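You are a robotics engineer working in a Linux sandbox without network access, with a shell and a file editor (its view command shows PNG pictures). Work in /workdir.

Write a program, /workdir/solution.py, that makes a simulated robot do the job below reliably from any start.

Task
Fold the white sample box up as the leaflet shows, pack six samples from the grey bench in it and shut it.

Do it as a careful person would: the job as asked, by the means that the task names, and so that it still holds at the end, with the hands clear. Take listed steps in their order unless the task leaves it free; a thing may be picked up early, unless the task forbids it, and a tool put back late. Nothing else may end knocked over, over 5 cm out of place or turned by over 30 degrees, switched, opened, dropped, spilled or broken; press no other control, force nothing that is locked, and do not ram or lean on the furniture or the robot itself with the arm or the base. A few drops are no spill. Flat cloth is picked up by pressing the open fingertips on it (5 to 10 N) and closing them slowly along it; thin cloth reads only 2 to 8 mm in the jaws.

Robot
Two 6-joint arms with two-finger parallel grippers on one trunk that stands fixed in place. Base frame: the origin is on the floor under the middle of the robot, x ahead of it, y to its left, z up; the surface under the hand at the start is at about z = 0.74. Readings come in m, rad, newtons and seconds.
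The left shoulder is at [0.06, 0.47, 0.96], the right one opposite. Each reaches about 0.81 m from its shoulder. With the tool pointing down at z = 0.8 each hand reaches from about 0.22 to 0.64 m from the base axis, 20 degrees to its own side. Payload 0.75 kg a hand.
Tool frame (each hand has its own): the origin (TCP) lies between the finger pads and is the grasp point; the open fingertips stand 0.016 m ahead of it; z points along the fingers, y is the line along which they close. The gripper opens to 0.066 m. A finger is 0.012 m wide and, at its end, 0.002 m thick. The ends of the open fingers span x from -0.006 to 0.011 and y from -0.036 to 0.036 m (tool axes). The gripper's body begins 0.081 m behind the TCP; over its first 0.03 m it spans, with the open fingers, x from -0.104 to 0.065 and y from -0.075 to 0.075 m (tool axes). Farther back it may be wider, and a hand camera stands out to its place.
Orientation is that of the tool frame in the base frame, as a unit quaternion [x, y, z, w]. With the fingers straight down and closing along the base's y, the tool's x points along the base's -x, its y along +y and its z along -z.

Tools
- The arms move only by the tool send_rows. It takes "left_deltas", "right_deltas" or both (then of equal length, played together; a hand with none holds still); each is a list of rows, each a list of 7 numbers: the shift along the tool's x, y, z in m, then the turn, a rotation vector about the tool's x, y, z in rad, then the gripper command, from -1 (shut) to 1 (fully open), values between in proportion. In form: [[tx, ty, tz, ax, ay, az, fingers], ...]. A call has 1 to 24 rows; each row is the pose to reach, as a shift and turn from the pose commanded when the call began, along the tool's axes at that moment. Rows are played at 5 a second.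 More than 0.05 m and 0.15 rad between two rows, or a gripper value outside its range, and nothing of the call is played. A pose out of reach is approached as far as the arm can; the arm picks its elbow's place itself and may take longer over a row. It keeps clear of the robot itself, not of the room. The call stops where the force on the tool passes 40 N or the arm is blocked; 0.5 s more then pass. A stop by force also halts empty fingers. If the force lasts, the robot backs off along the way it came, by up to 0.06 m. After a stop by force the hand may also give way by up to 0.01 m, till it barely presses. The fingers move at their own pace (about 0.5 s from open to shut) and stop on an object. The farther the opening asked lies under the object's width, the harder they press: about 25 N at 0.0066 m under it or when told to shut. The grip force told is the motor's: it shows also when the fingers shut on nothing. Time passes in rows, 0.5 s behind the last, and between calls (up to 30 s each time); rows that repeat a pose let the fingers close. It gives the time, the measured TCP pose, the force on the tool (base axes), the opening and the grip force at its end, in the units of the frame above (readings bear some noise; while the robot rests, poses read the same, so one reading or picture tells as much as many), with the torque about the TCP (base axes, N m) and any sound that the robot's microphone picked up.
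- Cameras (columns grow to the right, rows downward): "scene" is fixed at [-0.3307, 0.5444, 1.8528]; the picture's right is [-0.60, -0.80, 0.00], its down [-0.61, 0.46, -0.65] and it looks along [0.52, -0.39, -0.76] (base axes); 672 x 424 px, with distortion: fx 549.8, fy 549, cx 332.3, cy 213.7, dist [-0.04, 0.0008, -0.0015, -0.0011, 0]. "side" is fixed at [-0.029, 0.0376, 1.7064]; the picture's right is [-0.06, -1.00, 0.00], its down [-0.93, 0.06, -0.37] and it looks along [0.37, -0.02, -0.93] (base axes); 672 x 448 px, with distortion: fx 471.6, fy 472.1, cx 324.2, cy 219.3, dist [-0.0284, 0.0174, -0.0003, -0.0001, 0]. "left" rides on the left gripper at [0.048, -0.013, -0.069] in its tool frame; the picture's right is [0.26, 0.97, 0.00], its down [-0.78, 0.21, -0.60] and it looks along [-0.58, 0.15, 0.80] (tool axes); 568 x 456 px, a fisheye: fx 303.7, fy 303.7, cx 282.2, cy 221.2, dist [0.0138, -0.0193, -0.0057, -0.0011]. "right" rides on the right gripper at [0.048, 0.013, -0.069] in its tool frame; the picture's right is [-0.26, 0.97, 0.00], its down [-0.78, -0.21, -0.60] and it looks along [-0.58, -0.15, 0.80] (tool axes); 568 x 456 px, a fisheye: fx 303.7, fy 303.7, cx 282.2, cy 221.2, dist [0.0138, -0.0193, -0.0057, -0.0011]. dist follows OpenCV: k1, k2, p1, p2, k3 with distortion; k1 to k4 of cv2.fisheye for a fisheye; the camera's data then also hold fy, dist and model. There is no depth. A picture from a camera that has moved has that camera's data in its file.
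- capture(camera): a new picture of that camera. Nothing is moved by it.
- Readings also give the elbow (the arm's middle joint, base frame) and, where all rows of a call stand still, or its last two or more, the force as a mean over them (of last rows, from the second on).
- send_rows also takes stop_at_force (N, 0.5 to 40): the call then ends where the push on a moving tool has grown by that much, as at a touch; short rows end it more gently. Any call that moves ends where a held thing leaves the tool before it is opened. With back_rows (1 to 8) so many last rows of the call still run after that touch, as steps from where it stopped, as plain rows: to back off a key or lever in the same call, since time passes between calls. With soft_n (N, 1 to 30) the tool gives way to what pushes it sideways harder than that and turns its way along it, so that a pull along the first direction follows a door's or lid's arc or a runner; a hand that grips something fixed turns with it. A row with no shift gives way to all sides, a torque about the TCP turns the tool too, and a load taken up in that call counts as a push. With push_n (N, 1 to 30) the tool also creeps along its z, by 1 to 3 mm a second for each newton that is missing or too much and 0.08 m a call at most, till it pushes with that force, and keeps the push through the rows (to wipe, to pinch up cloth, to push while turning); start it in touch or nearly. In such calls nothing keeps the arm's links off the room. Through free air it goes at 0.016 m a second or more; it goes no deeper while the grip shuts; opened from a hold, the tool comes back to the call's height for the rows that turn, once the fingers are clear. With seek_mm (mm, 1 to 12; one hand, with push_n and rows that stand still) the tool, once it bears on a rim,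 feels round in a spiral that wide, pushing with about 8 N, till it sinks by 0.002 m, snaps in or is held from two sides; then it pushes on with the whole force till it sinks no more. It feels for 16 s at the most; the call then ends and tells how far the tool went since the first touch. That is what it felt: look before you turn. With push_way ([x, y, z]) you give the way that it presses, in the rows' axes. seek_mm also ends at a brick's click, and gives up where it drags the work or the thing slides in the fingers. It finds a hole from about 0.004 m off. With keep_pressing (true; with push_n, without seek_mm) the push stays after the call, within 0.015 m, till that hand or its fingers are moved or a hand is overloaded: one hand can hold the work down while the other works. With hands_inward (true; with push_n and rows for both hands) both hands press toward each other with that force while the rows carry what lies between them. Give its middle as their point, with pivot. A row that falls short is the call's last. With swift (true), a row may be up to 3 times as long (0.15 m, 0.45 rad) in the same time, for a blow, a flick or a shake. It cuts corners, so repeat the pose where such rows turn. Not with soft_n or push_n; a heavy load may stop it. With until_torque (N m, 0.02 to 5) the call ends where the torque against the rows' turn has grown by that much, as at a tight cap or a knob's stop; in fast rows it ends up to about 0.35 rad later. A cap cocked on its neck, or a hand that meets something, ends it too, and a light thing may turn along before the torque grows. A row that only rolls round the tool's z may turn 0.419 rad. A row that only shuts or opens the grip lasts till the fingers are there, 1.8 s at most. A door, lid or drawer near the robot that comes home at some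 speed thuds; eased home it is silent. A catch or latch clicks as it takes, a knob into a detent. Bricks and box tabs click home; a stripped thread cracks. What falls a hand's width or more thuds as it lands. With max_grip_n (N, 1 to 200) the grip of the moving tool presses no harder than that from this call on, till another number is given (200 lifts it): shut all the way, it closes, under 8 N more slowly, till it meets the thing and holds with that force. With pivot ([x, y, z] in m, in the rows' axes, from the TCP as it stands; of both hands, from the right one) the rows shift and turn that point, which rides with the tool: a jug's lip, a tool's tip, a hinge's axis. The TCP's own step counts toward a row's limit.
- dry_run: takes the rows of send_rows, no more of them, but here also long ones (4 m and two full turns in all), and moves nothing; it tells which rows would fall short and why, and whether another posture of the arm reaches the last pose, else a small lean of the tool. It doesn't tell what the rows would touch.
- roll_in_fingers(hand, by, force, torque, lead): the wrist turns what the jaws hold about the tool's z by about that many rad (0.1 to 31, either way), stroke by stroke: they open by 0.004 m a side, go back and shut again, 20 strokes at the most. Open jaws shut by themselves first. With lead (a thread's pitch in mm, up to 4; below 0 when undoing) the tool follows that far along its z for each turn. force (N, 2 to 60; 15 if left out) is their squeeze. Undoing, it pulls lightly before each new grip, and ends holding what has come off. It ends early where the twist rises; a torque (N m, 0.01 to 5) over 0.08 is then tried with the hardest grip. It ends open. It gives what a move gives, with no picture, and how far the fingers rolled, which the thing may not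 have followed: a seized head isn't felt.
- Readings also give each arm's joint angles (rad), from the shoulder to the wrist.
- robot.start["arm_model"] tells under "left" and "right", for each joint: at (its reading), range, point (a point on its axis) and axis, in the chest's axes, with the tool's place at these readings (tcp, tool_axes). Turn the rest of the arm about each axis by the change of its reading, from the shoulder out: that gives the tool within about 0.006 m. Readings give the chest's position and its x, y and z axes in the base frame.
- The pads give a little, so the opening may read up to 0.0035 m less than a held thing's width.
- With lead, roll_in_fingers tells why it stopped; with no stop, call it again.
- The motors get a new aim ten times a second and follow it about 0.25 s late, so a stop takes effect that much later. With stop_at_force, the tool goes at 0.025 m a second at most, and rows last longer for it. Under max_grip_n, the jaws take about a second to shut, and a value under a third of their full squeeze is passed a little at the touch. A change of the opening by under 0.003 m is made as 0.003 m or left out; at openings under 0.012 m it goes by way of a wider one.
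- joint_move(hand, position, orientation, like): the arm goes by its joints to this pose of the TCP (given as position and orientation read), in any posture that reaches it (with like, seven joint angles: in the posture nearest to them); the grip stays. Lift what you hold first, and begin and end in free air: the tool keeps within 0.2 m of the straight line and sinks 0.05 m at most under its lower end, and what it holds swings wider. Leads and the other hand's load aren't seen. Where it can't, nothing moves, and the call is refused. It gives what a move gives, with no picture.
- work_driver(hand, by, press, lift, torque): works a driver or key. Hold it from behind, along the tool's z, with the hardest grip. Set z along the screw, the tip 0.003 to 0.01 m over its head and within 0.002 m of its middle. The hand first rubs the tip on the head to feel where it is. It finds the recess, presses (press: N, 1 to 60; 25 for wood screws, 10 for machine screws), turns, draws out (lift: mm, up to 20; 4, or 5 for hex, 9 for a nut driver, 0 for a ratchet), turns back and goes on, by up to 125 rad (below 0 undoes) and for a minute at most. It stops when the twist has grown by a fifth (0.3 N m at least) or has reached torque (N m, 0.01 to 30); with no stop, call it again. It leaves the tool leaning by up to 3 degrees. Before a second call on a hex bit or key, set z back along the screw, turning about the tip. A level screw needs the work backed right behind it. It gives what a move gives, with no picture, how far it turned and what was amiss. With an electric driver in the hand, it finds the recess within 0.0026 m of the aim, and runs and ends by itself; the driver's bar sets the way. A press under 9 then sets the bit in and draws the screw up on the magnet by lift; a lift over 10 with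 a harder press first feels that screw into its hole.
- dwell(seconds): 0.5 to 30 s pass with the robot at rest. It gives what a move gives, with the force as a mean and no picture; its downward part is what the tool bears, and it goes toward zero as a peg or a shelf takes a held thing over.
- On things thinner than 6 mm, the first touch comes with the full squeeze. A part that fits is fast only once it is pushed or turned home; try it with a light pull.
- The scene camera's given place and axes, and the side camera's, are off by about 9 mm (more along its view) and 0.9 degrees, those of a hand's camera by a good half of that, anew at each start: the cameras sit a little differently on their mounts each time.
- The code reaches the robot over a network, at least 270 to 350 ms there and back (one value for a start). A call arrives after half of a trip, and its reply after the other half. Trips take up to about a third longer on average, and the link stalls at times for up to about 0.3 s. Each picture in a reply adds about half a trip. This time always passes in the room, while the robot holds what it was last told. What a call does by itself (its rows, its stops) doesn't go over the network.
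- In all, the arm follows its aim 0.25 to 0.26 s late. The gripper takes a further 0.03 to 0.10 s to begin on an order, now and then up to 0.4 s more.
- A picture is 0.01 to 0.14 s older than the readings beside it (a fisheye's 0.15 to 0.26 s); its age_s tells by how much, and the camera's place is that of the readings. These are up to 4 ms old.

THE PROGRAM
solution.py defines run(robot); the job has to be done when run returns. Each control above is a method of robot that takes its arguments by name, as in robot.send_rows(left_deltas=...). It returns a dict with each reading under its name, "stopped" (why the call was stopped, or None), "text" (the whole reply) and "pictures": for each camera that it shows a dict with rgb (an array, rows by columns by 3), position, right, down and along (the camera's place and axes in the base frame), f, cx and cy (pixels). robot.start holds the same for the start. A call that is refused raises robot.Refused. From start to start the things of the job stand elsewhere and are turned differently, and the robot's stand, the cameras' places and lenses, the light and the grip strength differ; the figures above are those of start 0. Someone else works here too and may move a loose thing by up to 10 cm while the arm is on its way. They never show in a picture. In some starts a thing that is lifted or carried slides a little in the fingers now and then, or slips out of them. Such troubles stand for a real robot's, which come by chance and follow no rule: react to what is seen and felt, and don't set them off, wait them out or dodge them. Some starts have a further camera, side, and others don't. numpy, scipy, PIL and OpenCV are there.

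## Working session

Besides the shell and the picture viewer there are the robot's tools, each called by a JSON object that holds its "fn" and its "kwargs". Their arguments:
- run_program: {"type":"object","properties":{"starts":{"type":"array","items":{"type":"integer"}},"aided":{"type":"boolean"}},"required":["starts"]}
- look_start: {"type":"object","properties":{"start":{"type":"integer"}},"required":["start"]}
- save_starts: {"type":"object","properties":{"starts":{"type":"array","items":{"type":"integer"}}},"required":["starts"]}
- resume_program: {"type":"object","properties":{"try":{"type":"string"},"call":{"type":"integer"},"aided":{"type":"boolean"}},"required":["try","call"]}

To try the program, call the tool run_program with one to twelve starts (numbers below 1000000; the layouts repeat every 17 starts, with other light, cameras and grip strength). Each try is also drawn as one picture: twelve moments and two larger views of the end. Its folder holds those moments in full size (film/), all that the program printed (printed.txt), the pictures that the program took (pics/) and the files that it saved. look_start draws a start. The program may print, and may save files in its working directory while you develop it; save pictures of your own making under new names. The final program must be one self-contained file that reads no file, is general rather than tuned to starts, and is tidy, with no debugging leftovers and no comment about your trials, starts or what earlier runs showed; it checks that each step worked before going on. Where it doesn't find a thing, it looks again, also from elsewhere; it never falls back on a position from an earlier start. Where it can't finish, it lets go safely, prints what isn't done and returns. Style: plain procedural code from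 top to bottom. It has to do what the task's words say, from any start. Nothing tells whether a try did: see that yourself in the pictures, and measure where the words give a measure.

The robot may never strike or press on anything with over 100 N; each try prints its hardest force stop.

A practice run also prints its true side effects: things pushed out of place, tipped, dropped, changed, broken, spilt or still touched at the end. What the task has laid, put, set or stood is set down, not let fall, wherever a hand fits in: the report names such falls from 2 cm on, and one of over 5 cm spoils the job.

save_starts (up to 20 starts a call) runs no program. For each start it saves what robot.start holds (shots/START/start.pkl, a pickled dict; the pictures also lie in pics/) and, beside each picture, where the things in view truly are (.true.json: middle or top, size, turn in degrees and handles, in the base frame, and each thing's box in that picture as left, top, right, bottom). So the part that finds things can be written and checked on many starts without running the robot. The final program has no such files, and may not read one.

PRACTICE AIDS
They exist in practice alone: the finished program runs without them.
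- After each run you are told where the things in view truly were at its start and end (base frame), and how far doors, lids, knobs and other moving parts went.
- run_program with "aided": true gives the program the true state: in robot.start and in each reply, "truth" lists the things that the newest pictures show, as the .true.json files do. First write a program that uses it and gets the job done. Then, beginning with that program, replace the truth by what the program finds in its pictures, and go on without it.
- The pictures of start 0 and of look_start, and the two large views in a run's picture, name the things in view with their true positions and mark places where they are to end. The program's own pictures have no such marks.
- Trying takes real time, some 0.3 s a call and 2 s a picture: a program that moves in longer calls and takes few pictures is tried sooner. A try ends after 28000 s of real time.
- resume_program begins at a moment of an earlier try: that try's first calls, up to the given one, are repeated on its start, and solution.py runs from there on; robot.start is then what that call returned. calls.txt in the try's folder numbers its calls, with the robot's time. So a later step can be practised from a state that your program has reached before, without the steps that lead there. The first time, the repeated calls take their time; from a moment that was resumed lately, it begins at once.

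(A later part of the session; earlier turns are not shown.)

{"fn": "run_program", "kwargs": {"starts": [3,4,10,11,12,15], "aided": true}}

```text
start 3: the program ran to its end; ended at 1020 s after 463 calls; force stops 0; side effects: none; picture: runs/071_start3/film.png
truly, at the start (base frame, m): white sample box middle [0.448, 0.249, 0.741], turned 17.0 degrees; sample middle [0.486, -0.097, 0.749], turned -110.0 degrees; white sample box inside top [0.448, 0.251, 0.743], turned 17.0 degrees; sample middle [0.36, -0.164, 0.749], turned -70.0 degrees; sample middle [0.34, 0.005, 0.749], turned -96.0 degrees; sample middle [0.257, -0.058, 0.749], turned -77.0 degrees; sample middle [0.521, -0.18, 0.749], turned -61.0 degrees; sample middle [0.435, -0.01, 0.749], turned -104.0 degrees; white sample box left side middle [0.334, 0.215, 0.741], turned to 0.0 degrees (shut 90.0, open 0.0); white sample box left front ear middle [0.365, 0.112, 0.741], turned to -0.0 degrees (shut 90.0, open 0.0); white sample box left back ear middle [0.305, 0.314, 0.741], turned to 0.0 degrees (shut 90.0, open 0.0); white sample box front wall middle [0.478, 0.149, 0.741], turned to -0.0 degrees (shut 90.0, open 0.0); white sample box wall top middle [0.486, 0.124, 0.741], turned to -0.0 degrees (shut 90.0, open 0.0); white sample box back wall middle [0.418, 0.349, 0.741], turned to -0.0 degrees (shut 90.0, open 0.0); white sample box inner wall middle [0.493, 0.1, 0.741], turned to 0.0 degrees (shut 90.0, open 0.0); white sample box right side middle [0.563, 0.283, 0.741], turned to 0.0 degrees (shut 90.0, open 0.0)
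truly, at the end (base frame, m): white sample box middle [0.402, -0.136, 0.741], turned -9.0 degrees; sample middle [0.394, -0.168, 0.752], turned 170.0 degrees; white sample box inside top [0.403, -0.135, 0.743], turned -9.0 degrees; sample middle [0.34, -0.157, 0.752], turned 170.0 degrees; sample middle [0.406, -0.101, 0.752], turned 170.0 degrees; sample middle [0.451, -0.176, 0.752], turned 171.0 degrees; sample middle [0.351, -0.098, 0.752], turned 170.0 degrees; sample middle [0.462, -0.112, 0.752], turned 170.0 degrees; white sample box wall top middle [0.39, -0.214, 0.787], turned to 89.7 degrees (shut 90.0, open 0.0); white sample box front wall middle [0.389, -0.217, 0.764], turned to 89.3 degrees (shut 90.0, open 0.0); white sample box left front ear middle [0.322, -0.203, 0.764], turned to 89.6 degrees (shut 90.0, open 0.0); white sample box inner wall middle [0.39, -0.21, 0.764], turned to 89.4 degrees (shut 90.0, open 0.0); white sample box lid flap middle [0.391, -0.207, 0.762], turned to 88.4 degrees (shut 90.0, open 0.0); white sample box right front ear middle [0.457, -0.225, 0.764], turned to 89.6 degrees (shut 90.0, open 0.0); white sample box lid middle [0.403, -0.132, 0.783], turned to 92.0 degrees (shut 90.0, open 0.0); white sample box left lid wing middle [0.311, -0.119, 0.766], turned to 87.6 degrees (shut 90.0, open 0.0)
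truly, parts that move: white sample box left side turns from 90 (shut) to 0 (open) degrees: 0 at the start, 0 to 161.4 on the way, 89.5 at the end; white sample box left front ear turns from 90 (shut) to 0 (open) degrees: -0 at the start, -78.9 to 147.6 on the way, 89.6 at the end; white sample box left back ear turns from 90 (shut) to 0 (open) degrees: 0 at the start, -78.9 to 167.4 on the way, 90 at the end; white sample box front wall turns from 90 (shut) to 0 (open) degrees: -0 at the start, -0 to 90.9 on the way, 89.3 at the end; white sample box wall top turns from 90 (shut) to 0 (open) degrees: -0 at the start, -0 to 98.5 on the way, 89.7 at the end; white sample box back wall turns from 90 (shut) to 0 (open) degrees: -0 at the start, -0.1 to 90.5 on the way, 90.5 at the end; white sample box inner wall turns from 90 (shut) to 0 (open) degrees: 0 at the start, 0 to 110 on the way, 89.4 at the end; white sample box right side turns from 90 (shut) to 0 (open) degrees: 0 at the start, 0 to 160.8 on the way, 89.4 at the end
44 survey ok
196 clear_bench ok
328 start_sides ok
402 fold_sides ok
469 fold_front_ears ok
551 fold_front ok
595 fold_back_ears ok
632 raise_lid ok
713 bend_lid_flaps ok
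910 pack ok
1011 shut ok
The box is folded, packed and shut.

start 4: the program ran to its end; ended at 3476 s after 1646 calls; force stops 0; side effects: none; picture: runs/071_start4/film.png
truly, at the start (base frame, m): white sample box middle [0.448, 0.206, 0.741], turned -3.0 degrees; sample middle [0.506, -0.023, 0.749], turned -72.0 degrees; white sample box inside top [0.449, 0.207, 0.743], turned -3.0 degrees; sample middle [0.322, -0.017, 0.749], turned -82.0 degrees; sample middle [0.257, -0.117, 0.749], turned -99.0 degrees; sample middle [0.407, -0.031, 0.749], turned -61.0 degrees; sample middle [0.53, -0.123, 0.749], turned -112.0 degrees; sample middle [0.352, -0.126, 0.749], turned -100.0 degrees; white sample box left side middle [0.329, 0.213, 0.741], turned to 0.0 degrees (shut 90.0, open 0.0); white sample box left front ear middle [0.323, 0.106, 0.741], turned to -0.0 degrees (shut 90.0, open 0.0); white sample box front wall middle [0.442, 0.101, 0.741], turned to -0.0 degrees (shut 90.0, open 0.0); white sample box wall top middle [0.441, 0.076, 0.741], turned to -0.0 degrees (shut 90.0, open 0.0); white sample box left back ear middle [0.336, 0.316, 0.741], turned to 0.0 degrees (shut 90.0, open 0.0); white sample box back wall middle [0.455, 0.31, 0.741], turned to -0.0 degrees (shut 90.0, open 0.0); white sample box inner wall middle [0.439, 0.05, 0.741], turned to 0.0 degrees (shut 90.0, open 0.0); white sample box right side middle [0.567, 0.198, 0.741], turned to 0.0 degrees (shut 90.0, open 0.0)
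truly, at the end (base frame, m): white sample box middle [0.407, -0.128, 0.741], turned -8.0 degrees; sample middle [0.402, -0.162, 0.752], turned 172.0 degrees; white sample box inside top [0.408, -0.126, 0.743], turned -8.0 degrees; sample middle [0.349, -0.153, 0.752], turned 171.0 degrees; sample middle [0.409, -0.098, 0.752], turned 170.0 degrees; sample middle [0.456, -0.166, 0.752], turned 172.0 degrees; sample middle [0.358, -0.082, 0.752], turned 170.0 degrees; sample middle [0.467, -0.099, 0.752], turned 175.0 degrees; white sample box wall top middle [0.397, -0.206, 0.786], turned to 91.1 degrees (shut 90.0, open 0.0); white sample box front wall middle [0.396, -0.209, 0.764], turned to 89.3 degrees (shut 90.0, open 0.0); white sample box left front ear middle [0.329, -0.197, 0.764], turned to 89.6 degrees (shut 90.0, open 0.0); white sample box inner wall middle [0.397, -0.202, 0.764], turned to 88.0 degrees (shut 90.0, open 0.0); white sample box lid flap middle [0.398, -0.199, 0.762], turned to 88.3 degrees (shut 90.0, open 0.0); white sample box right front ear middle [0.464, -0.215, 0.764], turned to 89.6 degrees (shut 90.0, open 0.0); white sample box lid middle [0.408, -0.124, 0.783], turned to 92.0 degrees (shut 90.0, open 0.0); white sample box left side middle [0.312, -0.115, 0.764], turned to 90.0 degrees (shut 90.0, open 0.0)
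truly, parts that move: white sample box left side turns from 90 (shut) to 0 (open) degrees: 0 at the start, 0 to 161.2 on the way, 90 at the end; white sample box left front ear turns from 90 (shut) to 0 (open) degrees: -0 at the start, -78.9 to 147.9 on the way, 89.6 at the end; white sample box front wall turns from 90 (shut) to 0 (open) degrees: -0 at the start, -0 to 90.5 on the way, 89.3 at the end; white sample box wall top turns from 90 (shut) to 0 (open) degrees: -0 at the start, -0 to 97.8 on the way, 91.1 at the end; white sample box left back ear turns from 90 (shut) to 0 (open) degrees: 0 at the start, -78.9 to 165.4 on the way, 90 at the end; white sample box back wall turns from 90 (shut) to 0 (open) degrees: -0 at the start, -1.3 to 90.5 on the way, 90.5 at the end; white sample box inner wall turns from 90 (shut) to 0 (open) degrees: 0 at the start, 0 to 111.6 on the way, 88 at the end; white sample box right side turns from 90 (shut) to 0 (open) degrees: 0 at the start, 0 to 161 on the way, 89.4 at the end
49 survey ok
213 clear_bench ok
348 start_sides ok
426 fold_sides ok
508 fold_front_ears ok
599 fold_front ok
647 fold_back_ears ok
685 raise_lid ok
770 bend_lid_flaps ok
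1674 pack SETBACK the samples could not be packed
Setback: the samples could not be packed
2670 pack SETBACK the samples could not be packed
Setback: the samples could not be packed
3362 pack ok
3465 shut ok
The box is folded, packed and shut.

start 10: the program ran to its end; ended at 700 s after 318 calls; force stops 0; side effects: none; picture: runs/071_start10/film.png
truly, at the start (base frame, m): white sample box middle [0.404, 0.239, 0.741], turned -15.0 degrees; sample middle [0.54, -0.112, 0.749], turned -101.0 degrees; white sample box inside top [0.404, 0.241, 0.743], turned -15.0 degrees; sample middle [0.387, -0.132, 0.749], turned -122.0 degrees; sample middle [0.459, -0.016, 0.749], turned -68.0 degrees; sample middle [0.274, -0.123, 0.749], turned -71.0 degrees; sample middle [0.546, 0.019, 0.749], turned -92.0 degrees; sample middle [0.264, -0.012, 0.749], turned -91.0 degrees; white sample box front wall middle [0.376, 0.139, 0.741], turned to -0.0 degrees (shut 90.0, open 0.0); white sample box wall top middle [0.369, 0.114, 0.741], turned to -0.0 degrees (shut 90.0, open 0.0); white sample box inner wall middle [0.363, 0.089, 0.741], turned to 0.0 degrees (shut 90.0, open 0.0); white sample box left front ear middle [0.261, 0.168, 0.741], turned to -0.0 degrees (shut 90.0, open 0.0); white sample box left side middle [0.289, 0.271, 0.741], turned to 0.0 degrees (shut 90.0, open 0.0); white sample box right front ear middle [0.49, 0.105, 0.741], turned to -0.0 degrees (shut 90.0, open 0.0); white sample box right side middle [0.519, 0.208, 0.741], turned to 0.0 degrees (shut 90.0, open 0.0); white sample box back wall middle [0.431, 0.34, 0.741], turned to -0.0 degrees (shut 90.0, open 0.0)
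truly, at the end (base frame, m): white sample box middle [0.405, -0.027, 0.742], turned 0.0 degrees; sample middle [0.585, -0.38, 0.749], turned -179.0 degrees; white sample box inside top [0.405, -0.026, 0.743], turned 0.0 degrees; sample middle [0.504, -0.38, 0.749], turned 180.0 degrees; sample middle [0.422, -0.378, 0.749], turned 178.0 degrees; sample middle [0.343, -0.376, 0.749], turned -178.0 degrees; sample middle [0.588, -0.303, 0.749], turned 179.0 degrees; sample middle [0.505, -0.3, 0.749], turned 177.0 degrees; white sample box back wall middle [0.406, 0.077, 0.742], turned to 0.0 degrees (shut 90.0, open 0.0); white sample box left side middle [0.306, -0.027, 0.764], turned to 84.0 degrees (shut 90.0, open 0.0); white sample box right side middle [0.505, -0.028, 0.764], turned to 82.4 degrees (shut 90.0, open 0.0); white sample box left back ear middle [0.289, 0.07, 0.762], turned to -43.7 degrees (shut 90.0, open 0.0); white sample box right back ear middle [0.522, 0.069, 0.761], turned to -42.9 degrees (shut 90.0, open 0.0); white sample box left front ear middle [0.334, -0.111, 0.767], turned to 77.9 degrees (shut 90.0, open 0.0); white sample box right front ear middle [0.477, -0.113, 0.767], turned to 75.1 degrees (shut 90.0, open 0.0); white sample box front wall middle [0.405, -0.131, 0.747], turned to 13.0 degrees (shut 90.0, open 0.0)
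truly, parts that move: white sample box front wall turns from 90 (shut) to 0 (open) degrees: -0 at the start, -0 to 35.8 on the way, 13 at the end; white sample box wall top turns from 90 (shut) to 0 (open) degrees: -0 at the start, -0 to 157.6 on the way, 78.4 at the end; white sample box inner wall turns from 90 (shut) to 0 (open) degrees: 0 at the start, 0 to 11.6 on the way, 0.8 at the end; white sample box left front ear turns from 90 (shut) to 0 (open) degrees: -0 at the start, -78.9 to 149.2 on the way, 77.9 at the end; white sample box left side turns from 90 (shut) to 0 (open) degrees: 0 at the start, 0 to 161.2 on the way, 84 at the end; white sample box right front ear turns from 90 (shut) to 0 (open) degrees: -0 at the start, -78.9 to 144.3 on the way, 75.1 at the end; white sample box right side turns from 90 (shut) to 0 (open) degrees: 0 at the start, 0 to 160.9 on the way, 82.4 at the end; white sample box back wall turns from 90 (shut) to 0 (open) degrees: -0 at the start, -1.3 to 11.6 on the way, 0 at the end
46 survey ok
253 clear_bench ok
405 start_sides ok
480 fold_sides ok
559 fold_front_ears ok
629 fold_front SETBACK the inner wall did not come down
Setback: the inner wall did not come down
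674 fold_front SETBACK the inner wall did not come down
Setback: the inner wall did not come down
699 look left pin:10 FAILED
699 fold_front SETBACK the box is not as I expected it

start 11: the program ran to its end; ended at 1151 s after 526 calls; force stops 0; side effects: none; picture: runs/071_start11/film.png
truly, at the start (base frame, m): white sample box middle [0.48, 0.226, 0.741], turned 1.0 degrees; sample middle [0.414, -0.045, 0.749], turned -101.0 degrees; white sample box inside top [0.48, 0.228, 0.743], turned 1.0 degrees; sample middle [0.547, -0.108, 0.749], turned -69.0 degrees; sample middle [0.347, -0.136, 0.749], turned -111.0 degrees; sample middle [0.313, -0.037, 0.749], turned -60.0 degrees; sample middle [0.462, -0.192, 0.749], turned -83.0 degrees; sample middle [0.551, -0.187, 0.749], turned -87.0 degrees; white sample box left front ear middle [0.362, 0.118, 0.741], turned to -0.0 degrees (shut 90.0, open 0.0); white sample box left side middle [0.361, 0.225, 0.741], turned to 0.0 degrees (shut 90.0, open 0.0); white sample box front wall middle [0.481, 0.122, 0.741], turned to -0.0 degrees (shut 90.0, open 0.0); white sample box wall top middle [0.482, 0.096, 0.741], turned to -0.0 degrees (shut 90.0, open 0.0); white sample box inner wall middle [0.482, 0.071, 0.741], turned to 0.0 degrees (shut 90.0, open 0.0); white sample box left back ear middle [0.36, 0.329, 0.741], turned to 0.0 degrees (shut 90.0, open 0.0); white sample box back wall middle [0.479, 0.331, 0.741], turned to -0.0 degrees (shut 90.0, open 0.0); white sample box right front ear middle [0.6, 0.121, 0.741], turned to -0.0 degrees (shut 90.0, open 0.0)
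truly, at the end (base frame, m): white sample box middle [0.401, -0.129, 0.741], turned -12.0 degrees; sample middle [0.391, -0.163, 0.752], turned 169.0 degrees; white sample box inside top [0.401, -0.128, 0.743], turned -12.0 degrees; sample middle [0.335, -0.149, 0.752], turned 168.0 degrees; sample middle [0.354, -0.084, 0.752], turned 167.0 degrees; sample middle [0.446, -0.171, 0.752], turned 169.0 degrees; sample middle [0.406, -0.096, 0.752], turned 167.0 degrees; sample middle [0.46, -0.108, 0.752], turned 168.0 degrees; white sample box wall top middle [0.385, -0.206, 0.787], turned to 89.1 degrees (shut 90.0, open 0.0); white sample box front wall middle [0.384, -0.209, 0.764], turned to 89.3 degrees (shut 90.0, open 0.0); white sample box inner wall middle [0.385, -0.202, 0.765], turned to 90.0 degrees (shut 90.0, open 0.0); white sample box lid flap middle [0.386, -0.199, 0.762], turned to 88.4 degrees (shut 90.0, open 0.0); white sample box lid middle [0.401, -0.125, 0.783], turned to 91.9 degrees (shut 90.0, open 0.0); white sample box left lid wing middle [0.31, -0.108, 0.766], turned to 87.6 degrees (shut 90.0, open 0.0); white sample box left side middle [0.306, -0.11, 0.764], turned to 89.4 degrees (shut 90.0, open 0.0); white sample box right lid wing middle [0.492, -0.146, 0.766], turned to 87.6 degrees (shut 90.0, open 0.0)
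truly, parts that move: white sample box left front ear turns from 90 (shut) to 0 (open) degrees: -0 at the start, -78.9 to 149 on the way, 89.6 at the end; white sample box left side turns from 90 (shut) to 0 (open) degrees: 0 at the start, 0 to 161.4 on the way, 89.4 at the end; white sample box front wall turns from 90 (shut) to 0 (open) degrees: -0 at the start, -0 to 90.5 on the way, 89.3 at the end; white sample box wall top turns from 90 (shut) to 0 (open) degrees: -0 at the start, -0 to 97.9 on the way, 89.1 at the end; white sample box inner wall turns from 90 (shut) to 0 (open) degrees: 0 at the start, 0 to 110.2 on the way, 90 at the end; white sample box left back ear turns from 90 (shut) to 0 (open) degrees: 0 at the start, -78.9 to 167 on the way, 90 at the end; white sample box back wall turns from 90 (shut) to 0 (open) degrees: -0 at the start, -1.3 to 90.5 on the way, 90.5 at the end; white sample box right front ear turns from 90 (shut) to 0 (open) degrees: -0 at the start, -78.9 to 150 on the way, 89.6 at the end
47 survey ok
184 clear_bench ok
306 start_sides ok
383 fold_sides ok
462 fold_front_ears ok
546 fold_front ok
591 fold_back_ears ok
629 raise_lid ok
711 bend_lid_flaps ok
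774 look right put_in:9 FAILED
774 pack SETBACK the box is not as I expected it
Setback: the box is not as I expected it
793 look right find_box:9 FAILED
Setback: the box is not as I expected it
1022 pack ok
1125 shut SETBACK the lid is not down
Setback: the lid is not down
1142 shut ok
The box is folded, packed and shut.

start 12: the program ran to its end; ended at 1042 s after 473 calls; force stops 0; side effects: none; picture: runs/071_start12/film.png
truly, at the start (base frame, m): white sample box middle [0.533, 0.207, 0.741], turned 0.0 degrees; sample middle [0.57, -0.154, 0.749], turned -97.0 degrees; white sample box inside top [0.533, 0.209, 0.743], turned 0.0 degrees; sample middle [0.592, -0.058, 0.749], turned -84.0 degrees; sample middle [0.304, -0.13, 0.749], turned -98.0 degrees; sample middle [0.471, -0.072, 0.749], turned -79.0 degrees; sample middle [0.465, -0.196, 0.749], turned -77.0 degrees; sample middle [0.368, -0.035, 0.749], turned -81.0 degrees; white sample box left front ear middle [0.414, 0.101, 0.741], turned to -0.0 degrees (shut 90.0, open 0.0); white sample box left side middle [0.414, 0.208, 0.741], turned to 0.0 degrees (shut 90.0, open 0.0); white sample box front wall middle [0.533, 0.103, 0.741], turned to -0.0 degrees (shut 90.0, open 0.0); white sample box wall top middle [0.533, 0.077, 0.741], turned to -0.0 degrees (shut 90.0, open 0.0); white sample box inner wall middle [0.533, 0.052, 0.741], turned to 0.0 degrees (shut 90.0, open 0.0); white sample box left back ear middle [0.415, 0.311, 0.741], turned to 0.0 degrees (shut 90.0, open 0.0); white sample box back wall middle [0.534, 0.312, 0.741], turned to -0.0 degrees (shut 90.0, open 0.0); white sample box right front ear middle [0.652, 0.1, 0.741], turned to -0.0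 degrees (shut 90.0, open 0.0)
truly, at the end (base frame, m): white sample box middle [0.41, -0.118, 0.741], turned -9.0 degrees; sample middle [0.405, -0.151, 0.752], turned 171.0 degrees; white sample box inside top [0.41, -0.117, 0.743], turned -9.0 degrees; sample middle [0.351, -0.141, 0.752], turned 171.0 degrees; sample middle [0.413, -0.086, 0.752], turned 171.0 degrees; sample middle [0.459, -0.159, 0.752], turned 173.0 degrees; sample middle [0.358, -0.078, 0.752], turned 169.0 degrees; sample middle [0.468, -0.095, 0.752], turned 171.0 degrees; white sample box wall top middle [0.399, -0.196, 0.787], turned to 89.7 degrees (shut 90.0, open 0.0); white sample box front wall middle [0.398, -0.199, 0.764], turned to 89.3 degrees (shut 90.0, open 0.0); white sample box left front ear middle [0.331, -0.186, 0.764], turned to 89.6 degrees (shut 90.0, open 0.0); white sample box inner wall middle [0.399, -0.192, 0.764], turned to 89.4 degrees (shut 90.0, open 0.0); white sample box lid flap middle [0.4, -0.189, 0.762], turned to 87.4 degrees (shut 90.0, open 0.0); white sample box right front ear middle [0.466, -0.206, 0.764], turned to 89.6 degrees (shut 90.0, open 0.0); white sample box lid middle [0.411, -0.113, 0.783], turned to 92.7 degrees (shut 90.0, open 0.0); white sample box left side middle [0.315, -0.104, 0.764], turned to 89.5 degrees (shut 90.0, open 0.0)
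truly, parts that move: white sample box left front ear turns from 90 (shut) to 0 (open) degrees: -0 at the start, -78.7 to 150.8 on the way, 89.6 at the end; white sample box left side turns from 90 (shut) to 0 (open) degrees: 0 at the start, 0 to 160.8 on the way, 89.5 at the end; white sample box front wall turns from 90 (shut) to 0 (open) degrees: -0 at the start, -0 to 91.1 on the way, 89.3 at the end; white sample box wall top turns from 90 (shut) to 0 (open) degrees: -0 at the start, -0 to 97.6 on the way, 89.7 at the end; white sample box inner wall turns from 90 (shut) to 0 (open) degrees: 0 at the start, 0 to 109.8 on the way, 89.4 at the end; white sample box left back ear turns from 90 (shut) to 0 (open) degrees: 0 at the start, -78.6 to 168.2 on the way, 91.1 at the end; white sample box back wall turns from 90 (shut) to 0 (open) degrees: -0 at the start, -0.9 to 90.5 on the way, 89.8 at the end; white sample box right front ear turns from 90 (shut) to 0 (open) degrees: -0 at the start, -78.9 to 146.8 on the way, 89.6 at the end
45 survey ok
222 clear_bench ok
344 start_sides ok
420 fold_sides ok
488 fold_front_ears ok
571 fold_front ok
616 fold_back_ears ok
653 raise_lid ok
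734 bend_lid_flaps ok
931 pack ok
1032 shut ok
The box is folded, packed and shut.

start 15: the program ran to its end; ended at 605 s after 274 calls; force stops 3, the hardest at 50 N; side effects: sample box left side is still touched; picture: runs/071_start15/film.png
truly, at the start (base frame, m): white sample box middle [0.396, 0.194, 0.741], turned 28.0 degrees; sample middle [0.584, -0.186, 0.749], turned -118.0 degrees; white sample box inside top [0.395, 0.195, 0.743], turned 28.0 degrees; sample middle [0.347, -0.189, 0.749], turned -92.0 degrees; sample middle [0.424, -0.162, 0.749], turned -88.0 degrees; sample middle [0.334, -0.052, 0.749], turned -86.0 degrees; sample middle [0.547, -0.102, 0.749], turned -121.0 degrees; sample middle [0.434, -0.083, 0.749], turned -87.0 degrees; white sample box left front ear middle [0.342, 0.043, 0.741], turned to -0.0 degrees (shut 90.0, open 0.0); white sample box left side middle [0.291, 0.137, 0.741], turned to 0.0 degrees (shut 90.0, open 0.0); white sample box front wall middle [0.446, 0.102, 0.741], turned to -0.0 degrees (shut 90.0, open 0.0); white sample box wall top middle [0.458, 0.079, 0.741], turned to -0.0 degrees (shut 90.0, open 0.0); white sample box left back ear middle [0.242, 0.228, 0.741], turned to 0.0 degrees (shut 90.0, open 0.0); white sample box inner wall middle [0.47, 0.057, 0.741], turned to -0.0 degrees (shut 90.0, open 0.0); white sample box back wall middle [0.346, 0.285, 0.741], turned to -0.0 degrees (shut 90.0, open 0.0); white sample box left lid wing middle [0.201, 0.323, 0.741], turned to 0.0 degrees (shut 90.0, open 0.0)
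truly, at the end (base frame, m): white sample box middle [0.413, -0.032, 0.754], turned 0.0 degrees; sample middle [0.6, -0.373, 0.749], turned 178.0 degrees; white sample box inside top [0.413, -0.031, 0.756], turned 0.0 degrees; sample middle [0.523, -0.372, 0.749], turned -180.0 degrees; sample middle [0.443, -0.362, 0.749], turned -178.0 degrees; sample middle [0.365, -0.368, 0.749], turned 179.0 degrees; sample middle [0.599, -0.31, 0.749], turned -2.0 degrees; sample middle [0.521, -0.288, 0.749], turned 179.0 degrees; white sample box left side middle [0.317, -0.036, 0.777], turned to 90.5 degrees (shut 90.0, open 0.0); white sample box front wall middle [0.414, -0.136, 0.742], turned to 9.0 degrees (shut 90.0, open 0.0); white sample box wall top middle [0.414, -0.162, 0.742], turned to 0.3 degrees (shut 90.0, open 0.0); white sample box left front ear middle [0.345, -0.119, 0.763], turned to 78.5 degrees (shut 90.0, open 0.0); white sample box left back ear middle [0.3, 0.059, 0.792], turned to -43.7 degrees (shut 90.0, open 0.0); white sample box right front ear middle [0.483, -0.119, 0.765], turned to 79.1 degrees (shut 90.0, open 0.0); white sample box inner wall middle [0.414, -0.187, 0.742], turned to 0.1 degrees (shut 90.0, open 0.0); white sample box right side middle [0.511, -0.036, 0.777], turned to 87.2 degrees (shut 90.0, open 0.0)
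truly, parts that move: white sample box left front ear turns from 90 (shut) to 0 (open) degrees: -0 at the start, -78.9 to 153 on the way, 78.5 at the end; white sample box left side turns from 90 (shut) to 0 (open) degrees: 0 at the start, 0 to 161.2 on the way, 90.5 at the end; white sample box front wall turns from 90 (shut) to 0 (open) degrees: -0 at the start, -0 to 12.9 on the way, 9 at the end; white sample box wall top turns from 90 (shut) to 0 (open) degrees: -0 at the start, -0 to 0.3 on the way, 0.3 at the end; white sample box left back ear turns from 90 (shut) to 0 (open) degrees: 0 at the start, -78.9 to 1 on the way, -43.7 at the end; white sample box inner wall turns from 90 (shut) to 0 (open) degrees: -0 at the start, -0 to 0.1 on the way, 0.1 at the end; white sample box back wall turns from 90 (shut) to 0 (open) degrees: -0 at the start, -0 to 11.5 on the way, 0 at the end; white sample box left lid wing turns from 90 (shut) to 0 (open) degrees: 0 at the start, 0 to 1.4 on the way, 1.3 at the end
47 survey ok
190 clear_bench ok
368 start_sides ok
445 fold_sides ok
525 fold_front_ears ok
548 fold_front SETBACK stopped in row 10 (right hand): the force on the tool passed its limit at 49 N (the readin
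Setback: stopped in row 10 (right hand): the force on the tool passed its limit at 49 N (the readings are from after the stop); the commanded pose is now the measured one
Setback: stopped in row 4 (right hand): the force on the tool passed its limit at 40 N (the readings are from after the stop); the commanded pose is now the measured one
605 fold_front SETBACK stopped in row 7 (right hand): the force on the tool passed its limit at 50 N (the reading
```

```bash
cd /workdir; t() { awk "/== $2 $3/,/== $4/" runs/071_start$1/trace.txt | cut -c1-165; }; t 10 fold_front 0 "fold_front 1" | grep -v travel; echo; t 3 fold_front 0 "fold_back" | grep -E "roll_front|fold_front:"
```

```text
559 == fold_front 0
565 #260 look right pin:10 80/123 err 2,2,0.7  0.1s
570 #261 pin:11  |r 0,-81,6 lag 0,-3,-0 w0.0 g25 F-2,-3,28
571 #262 unpin:3  |l -1,44,25 lag -1,-0,-1 w60.1 g0 F6,-6,-5
574 #265 look left start_front:8 115/126 err 3,2,0.6  0.1s
579 #266 start_front:10  ls=91 |l -97,19,24 lag -1,-1,-0 w1.9 g34 F-3,6,6
583 #267 start_front:15 box 405,-46,-1 t36 fw=36 lfe=86 rfe=77 rs=84 |l -96,-13,78 lag 0,5,-6 w1.9 g33 F-6,13,-2
587 #268 start_front:16 box 405,-31,-1 t2 fw=2 lfe=78 rfe=75 |l -97,19,27 lag -1,-1,3 w1.9 g34 F-1,2,6
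590 #269 let_go:5 box 405,-31,-1 t1 |l -97,49,57 lag -1,0,-2 w21.8 g0 F4,-5,-5
592 #270 unpin:3 box 405,-30,-1 fw=8 |r 1,-78,25 lag 1,-0,-1 w0.0 g26 F6,5,-6
599 #274 look left pin:10 36/55 err 2,2,0.7  0.1s
603 #275 pin:11 box 405,-29,-1 |l 3,46,6 lag 3,1,-0 w59.6 g0 F4,-5,23
606 #278 look right fold_front:5 163/207 err 4,1,0.8  0.3s
611 #281 look right roll_front:14 62/81 err 5,1,0.9 fw12/8 0.1s
615 #282 roll_front:18  fw=28 wt=11 iw=10 lfe=79 ls=87 |r 1,-157,55 lag 1,-7,-1 w0.0 g26 F-5,-11,1
624 #284 roll_front:19 box 405,-28,0 fw=11 wt=143 iw=8 lfe=100 ls=84 rfe=99 |r 1,-74,23 lag 1,-6,-2 w34.2 g0 F-6,-8,6
627 #285 latch:3  fw=4 wt=158 lfe=109 rfe=108 |r 1,-76,11 lag 1,-6,-1 w27.9 g1 F-2,-3,9
629 #286 latch:4  fw=9 iw=12 lfe=117 rfe=116 |r 2,-85,13 lag 2,-7,-1 w0.0 g26 F7,9,-2
629 fold_front SETBACK the inner wall did not come down
632 #287 let_go:5  fw=19 wt=94 iw=2 lfe=78 rfe=75 |r -1,-86,62 lag -1,-1,-1 w19.9 g0 F6,6,-3
634 #288 let_go:5  wt=91 |l -2,77,43 lag -1,-0,-1 w59.8 g0 F7,-5,-6
646 #295 look left find_box:9 160/257 err 0,2,-0.2 iw29/2 ls89/84 0.7s
646 == fold_front 1

515 #243 look right fold_front:5 163/196 err -0,2,-0.3  0.3s
520 #246 look right roll_front:14 86/96 err -1,2,-0.3  0.1s
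525 #247 roll_front:18  ls=87 lfe=82 fw=38 wt=8 iw=7 |r 0,-149,56 lag 0,0,-1 w0.0 g18 F0,-4,-5
534 #249 roll_front:19  ls=90 lfe=91 fw=91 wt=98 iw=33 rs=90 rfe=91 |r 3,-65,27 lag 3,3,2 w34.3 g1 F0,0,7
```

```bash
cd /workdir; t() { awk "/== $2 $3/,/== $4/" runs/071_start$1/trace.txt | cut -c1-175; }; t 15 fold_front 0 "fold_front 2" | head -30; echo; t 4 pack 0 "pack 1" | head -60 | cut -c1-140
```

```text
525 == fold_front 0
532 #237 travel<pin  lfe=77 ls=92 |r 5,-82,28 lag 5,-4,2 w59.1 g0 F-6,-7,9
532 #239 look right pin:10 82/134 err -2,5,-0.5 ls84/92 0.1s
536 #240 pin:11  |r 2,-78,11 lag 2,-0,5 w0.0 g26 F-2,-4,31
538 #241 unpin:3  |l -3,43,24 lag -2,-0,-3 w59.9 g0 F6,-6,-6
541 #244 look left start_front:8 77/127 err -2,5,-0.5 ls84/92 0.1s
546 #245 start_front:10  |l -96,21,24 lag 0,1,0 w2.0 g33 F-5,10,7
548 ## stopped in row 10 (right hand): the force on the tool passed its limit at 49 N (the readings are from after the stop); the commanded pose is now the measured on
548 #246 start_front:15 box 412,-33,0 t13 ls=90 fw=13 |l -96,13,47 lag 0,0,0 w2.0 g33 F4,-5,-1
548 fold_front SETBACK stopped in row 10 (right hand): the force on the tool passed its limit at 49 N (the readin
550 ## stopped in row 4 (right hand): the force on the tool passed its limit at 40 N (the readings are from after the stop); the commanded pose is now the measured one
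550 #247 let_go:5 box 412,-30,0 fw=2 |l -96,14,46 lag 0,0,0 w21.8 g0 F-2,1,1
553 #248 let_go:5  |l -98,33,89 lag -2,-0,-3 w42.0 g0 F6,-8,-3
556 #249 let_go:5 box 412,-29,0 |r -1,-107,44 lag -1,-0,-3 w0.0 g26 F5,5,-6
572 #260 look left find_box:9 179/211 err -2,2,-0.7 ls84/90 0.3s
572 == fold_front 2

770 == pack 0
774 #332 carry_box:8 box 406,-115,-9 |r 3,-163,79 lag 1,-0,-1 w40.5 g0 F-1,-0,-4
777 #335 look right pack:4 171/185 err -1,-1,-0.2  0.1s
789 #339 pick:7  |r 130,-169,11 lag 0,1,-1 w66.0 g0 F-1,1,3
793 #342 pick:9  |r 131,-171,13 lag 2,-1,1 w44.9 g33 F1,-0,-0 held -1,-4,4 t0
796 #343 travel<put_in  |r 54,-125,37 lag -1,-1,-2 w44.9 g33 F7,6,-5 held -1,-3,4 t0
800 #344 put_in:8  bw=34 |r 54,35,42 lag -1,-0,-0 w44.9 g33 F-7,-11,1 held -0,-2,3 t0
800 #346 look right put_in:9 78/116 err -1,-2,-0.3  0.1s
803 #347 put_in:12  |r 53,36,15 lag -2,1,0 w44.9 g33 F-1,-1,6 held -1,-1,3 t0
806 #348 put_in:14  |r 53,36,63 lag -1,1,-2 w48.8 g0 F1,1,-4
811 #351 look right pack:4 173/186 err -1,-2,-0.3  0.1s
824 #355 pick:7  |r 206,-153,9 lag -3,-1,-3 w65.8 g0 F-9,-5,2
828 #358 pick:9  |r 210,-153,13 lag 1,-0,1 w44.9 g33 F11,5,0 held -2,-3,4 t0
832 #359 travel<put_in box 408,-112,-8 |r -55,-126,39 lag -1,-2,0 w44.9 g33 F5,5,-4 held -2,-3,4 t1
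836 #360 put_in:8  |r -54,35,42 lag 0,-0,0 w44.9 g33 F-4,-9,2 held -1,-2,4 t1
836 #362 look right put_in:9 58/95 err -2,-4,-1.1  0.1s
839 #363 put_in:12  |r -52,39,18 lag 2,4,3 w44.9 g33 F1,1,3 held -2,-0,5 t0
842 #364 put_in:14  |r -54,34,63 lag -1,-1,-2 w48.8 g0 F1,0,-4
847 #367 look right pack:4 168/185 err -1,-1,0.2  0.1s
860 #371 pick:7  |r 54,-263,12 lag -1,-0,0 w65.8 g0 F-1,1,3
861 #372 pick:9  |r 54,-263,12 lag -1,-1,-0 w44.9 g33 F-2,-0,3 held -2,-3,3 t1
864 #373 travel<put_in  |r -2,-124,40 lag -3,-0,1 w44.9 g32 F-4,-5,2 held -2,-1,3 t1
866 ## stopped in row 6 (right hand): the held thing left the tool; the commanded pose is now the measured one
870 #375 put_in:8  |r -0,34,41 lag -1,-1,-1 w0.0 g26 F-6,-10,1
870 #377 look right put_in:9 75/86 err -1,-1,0.1  0.1s
882 #385 look right pack:4 169/188 err -1,-1,0.1  0.1s
944 #415 look right pack:4 174/189 err -1,-1,0.1  0.1s
1006 #445 look right pack:4 170/187 err -1,-1,0.1  0.1s
1068 #475 look right pack:4 175/188 err -1,-1,0.2  0.1s
1130 #505 look right pack:4 174/188 err -1,-1,0.2  0.1s
1192 #535 look right pack:4 170/185 err -1,-1,0.2  0.1s
1255 #565 look right pack:4 173/187 err -1,-1,0.2  0.1s
1317 #595 look right pack:4 172/187 err -1,-1,0.2  0.1s
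1379 #625 look right pack:4 175/188 err -1,-1,0.2  0.1s
1440 #655 look right pack:4 170/188 err -1,-1,0.2  0.1s
1501 #685 look right pack:4 169/188 err -1,-0,0.2  0.1s
1562 #715 look right pack:4 172/189 err -1,-0,0.2  0.1s
1623 #745 look right pack:4 173/189 err -1,-0,0.2  0.1s
1674 pack SETBACK the samples could not be packed
1679 #773 let_go:5  |l -142,475,241 lag 3,-0,1 w65.8 g0 F0,-0,1
1682 #774 let_go:5  |r -2,-115,122 lag -1,0,-0 w65.7 g0 F-0,0,-4
1690 #780 look right find_box:9 237/273 err -1,-0,0.2  0.1s
1690 == pack 1
```

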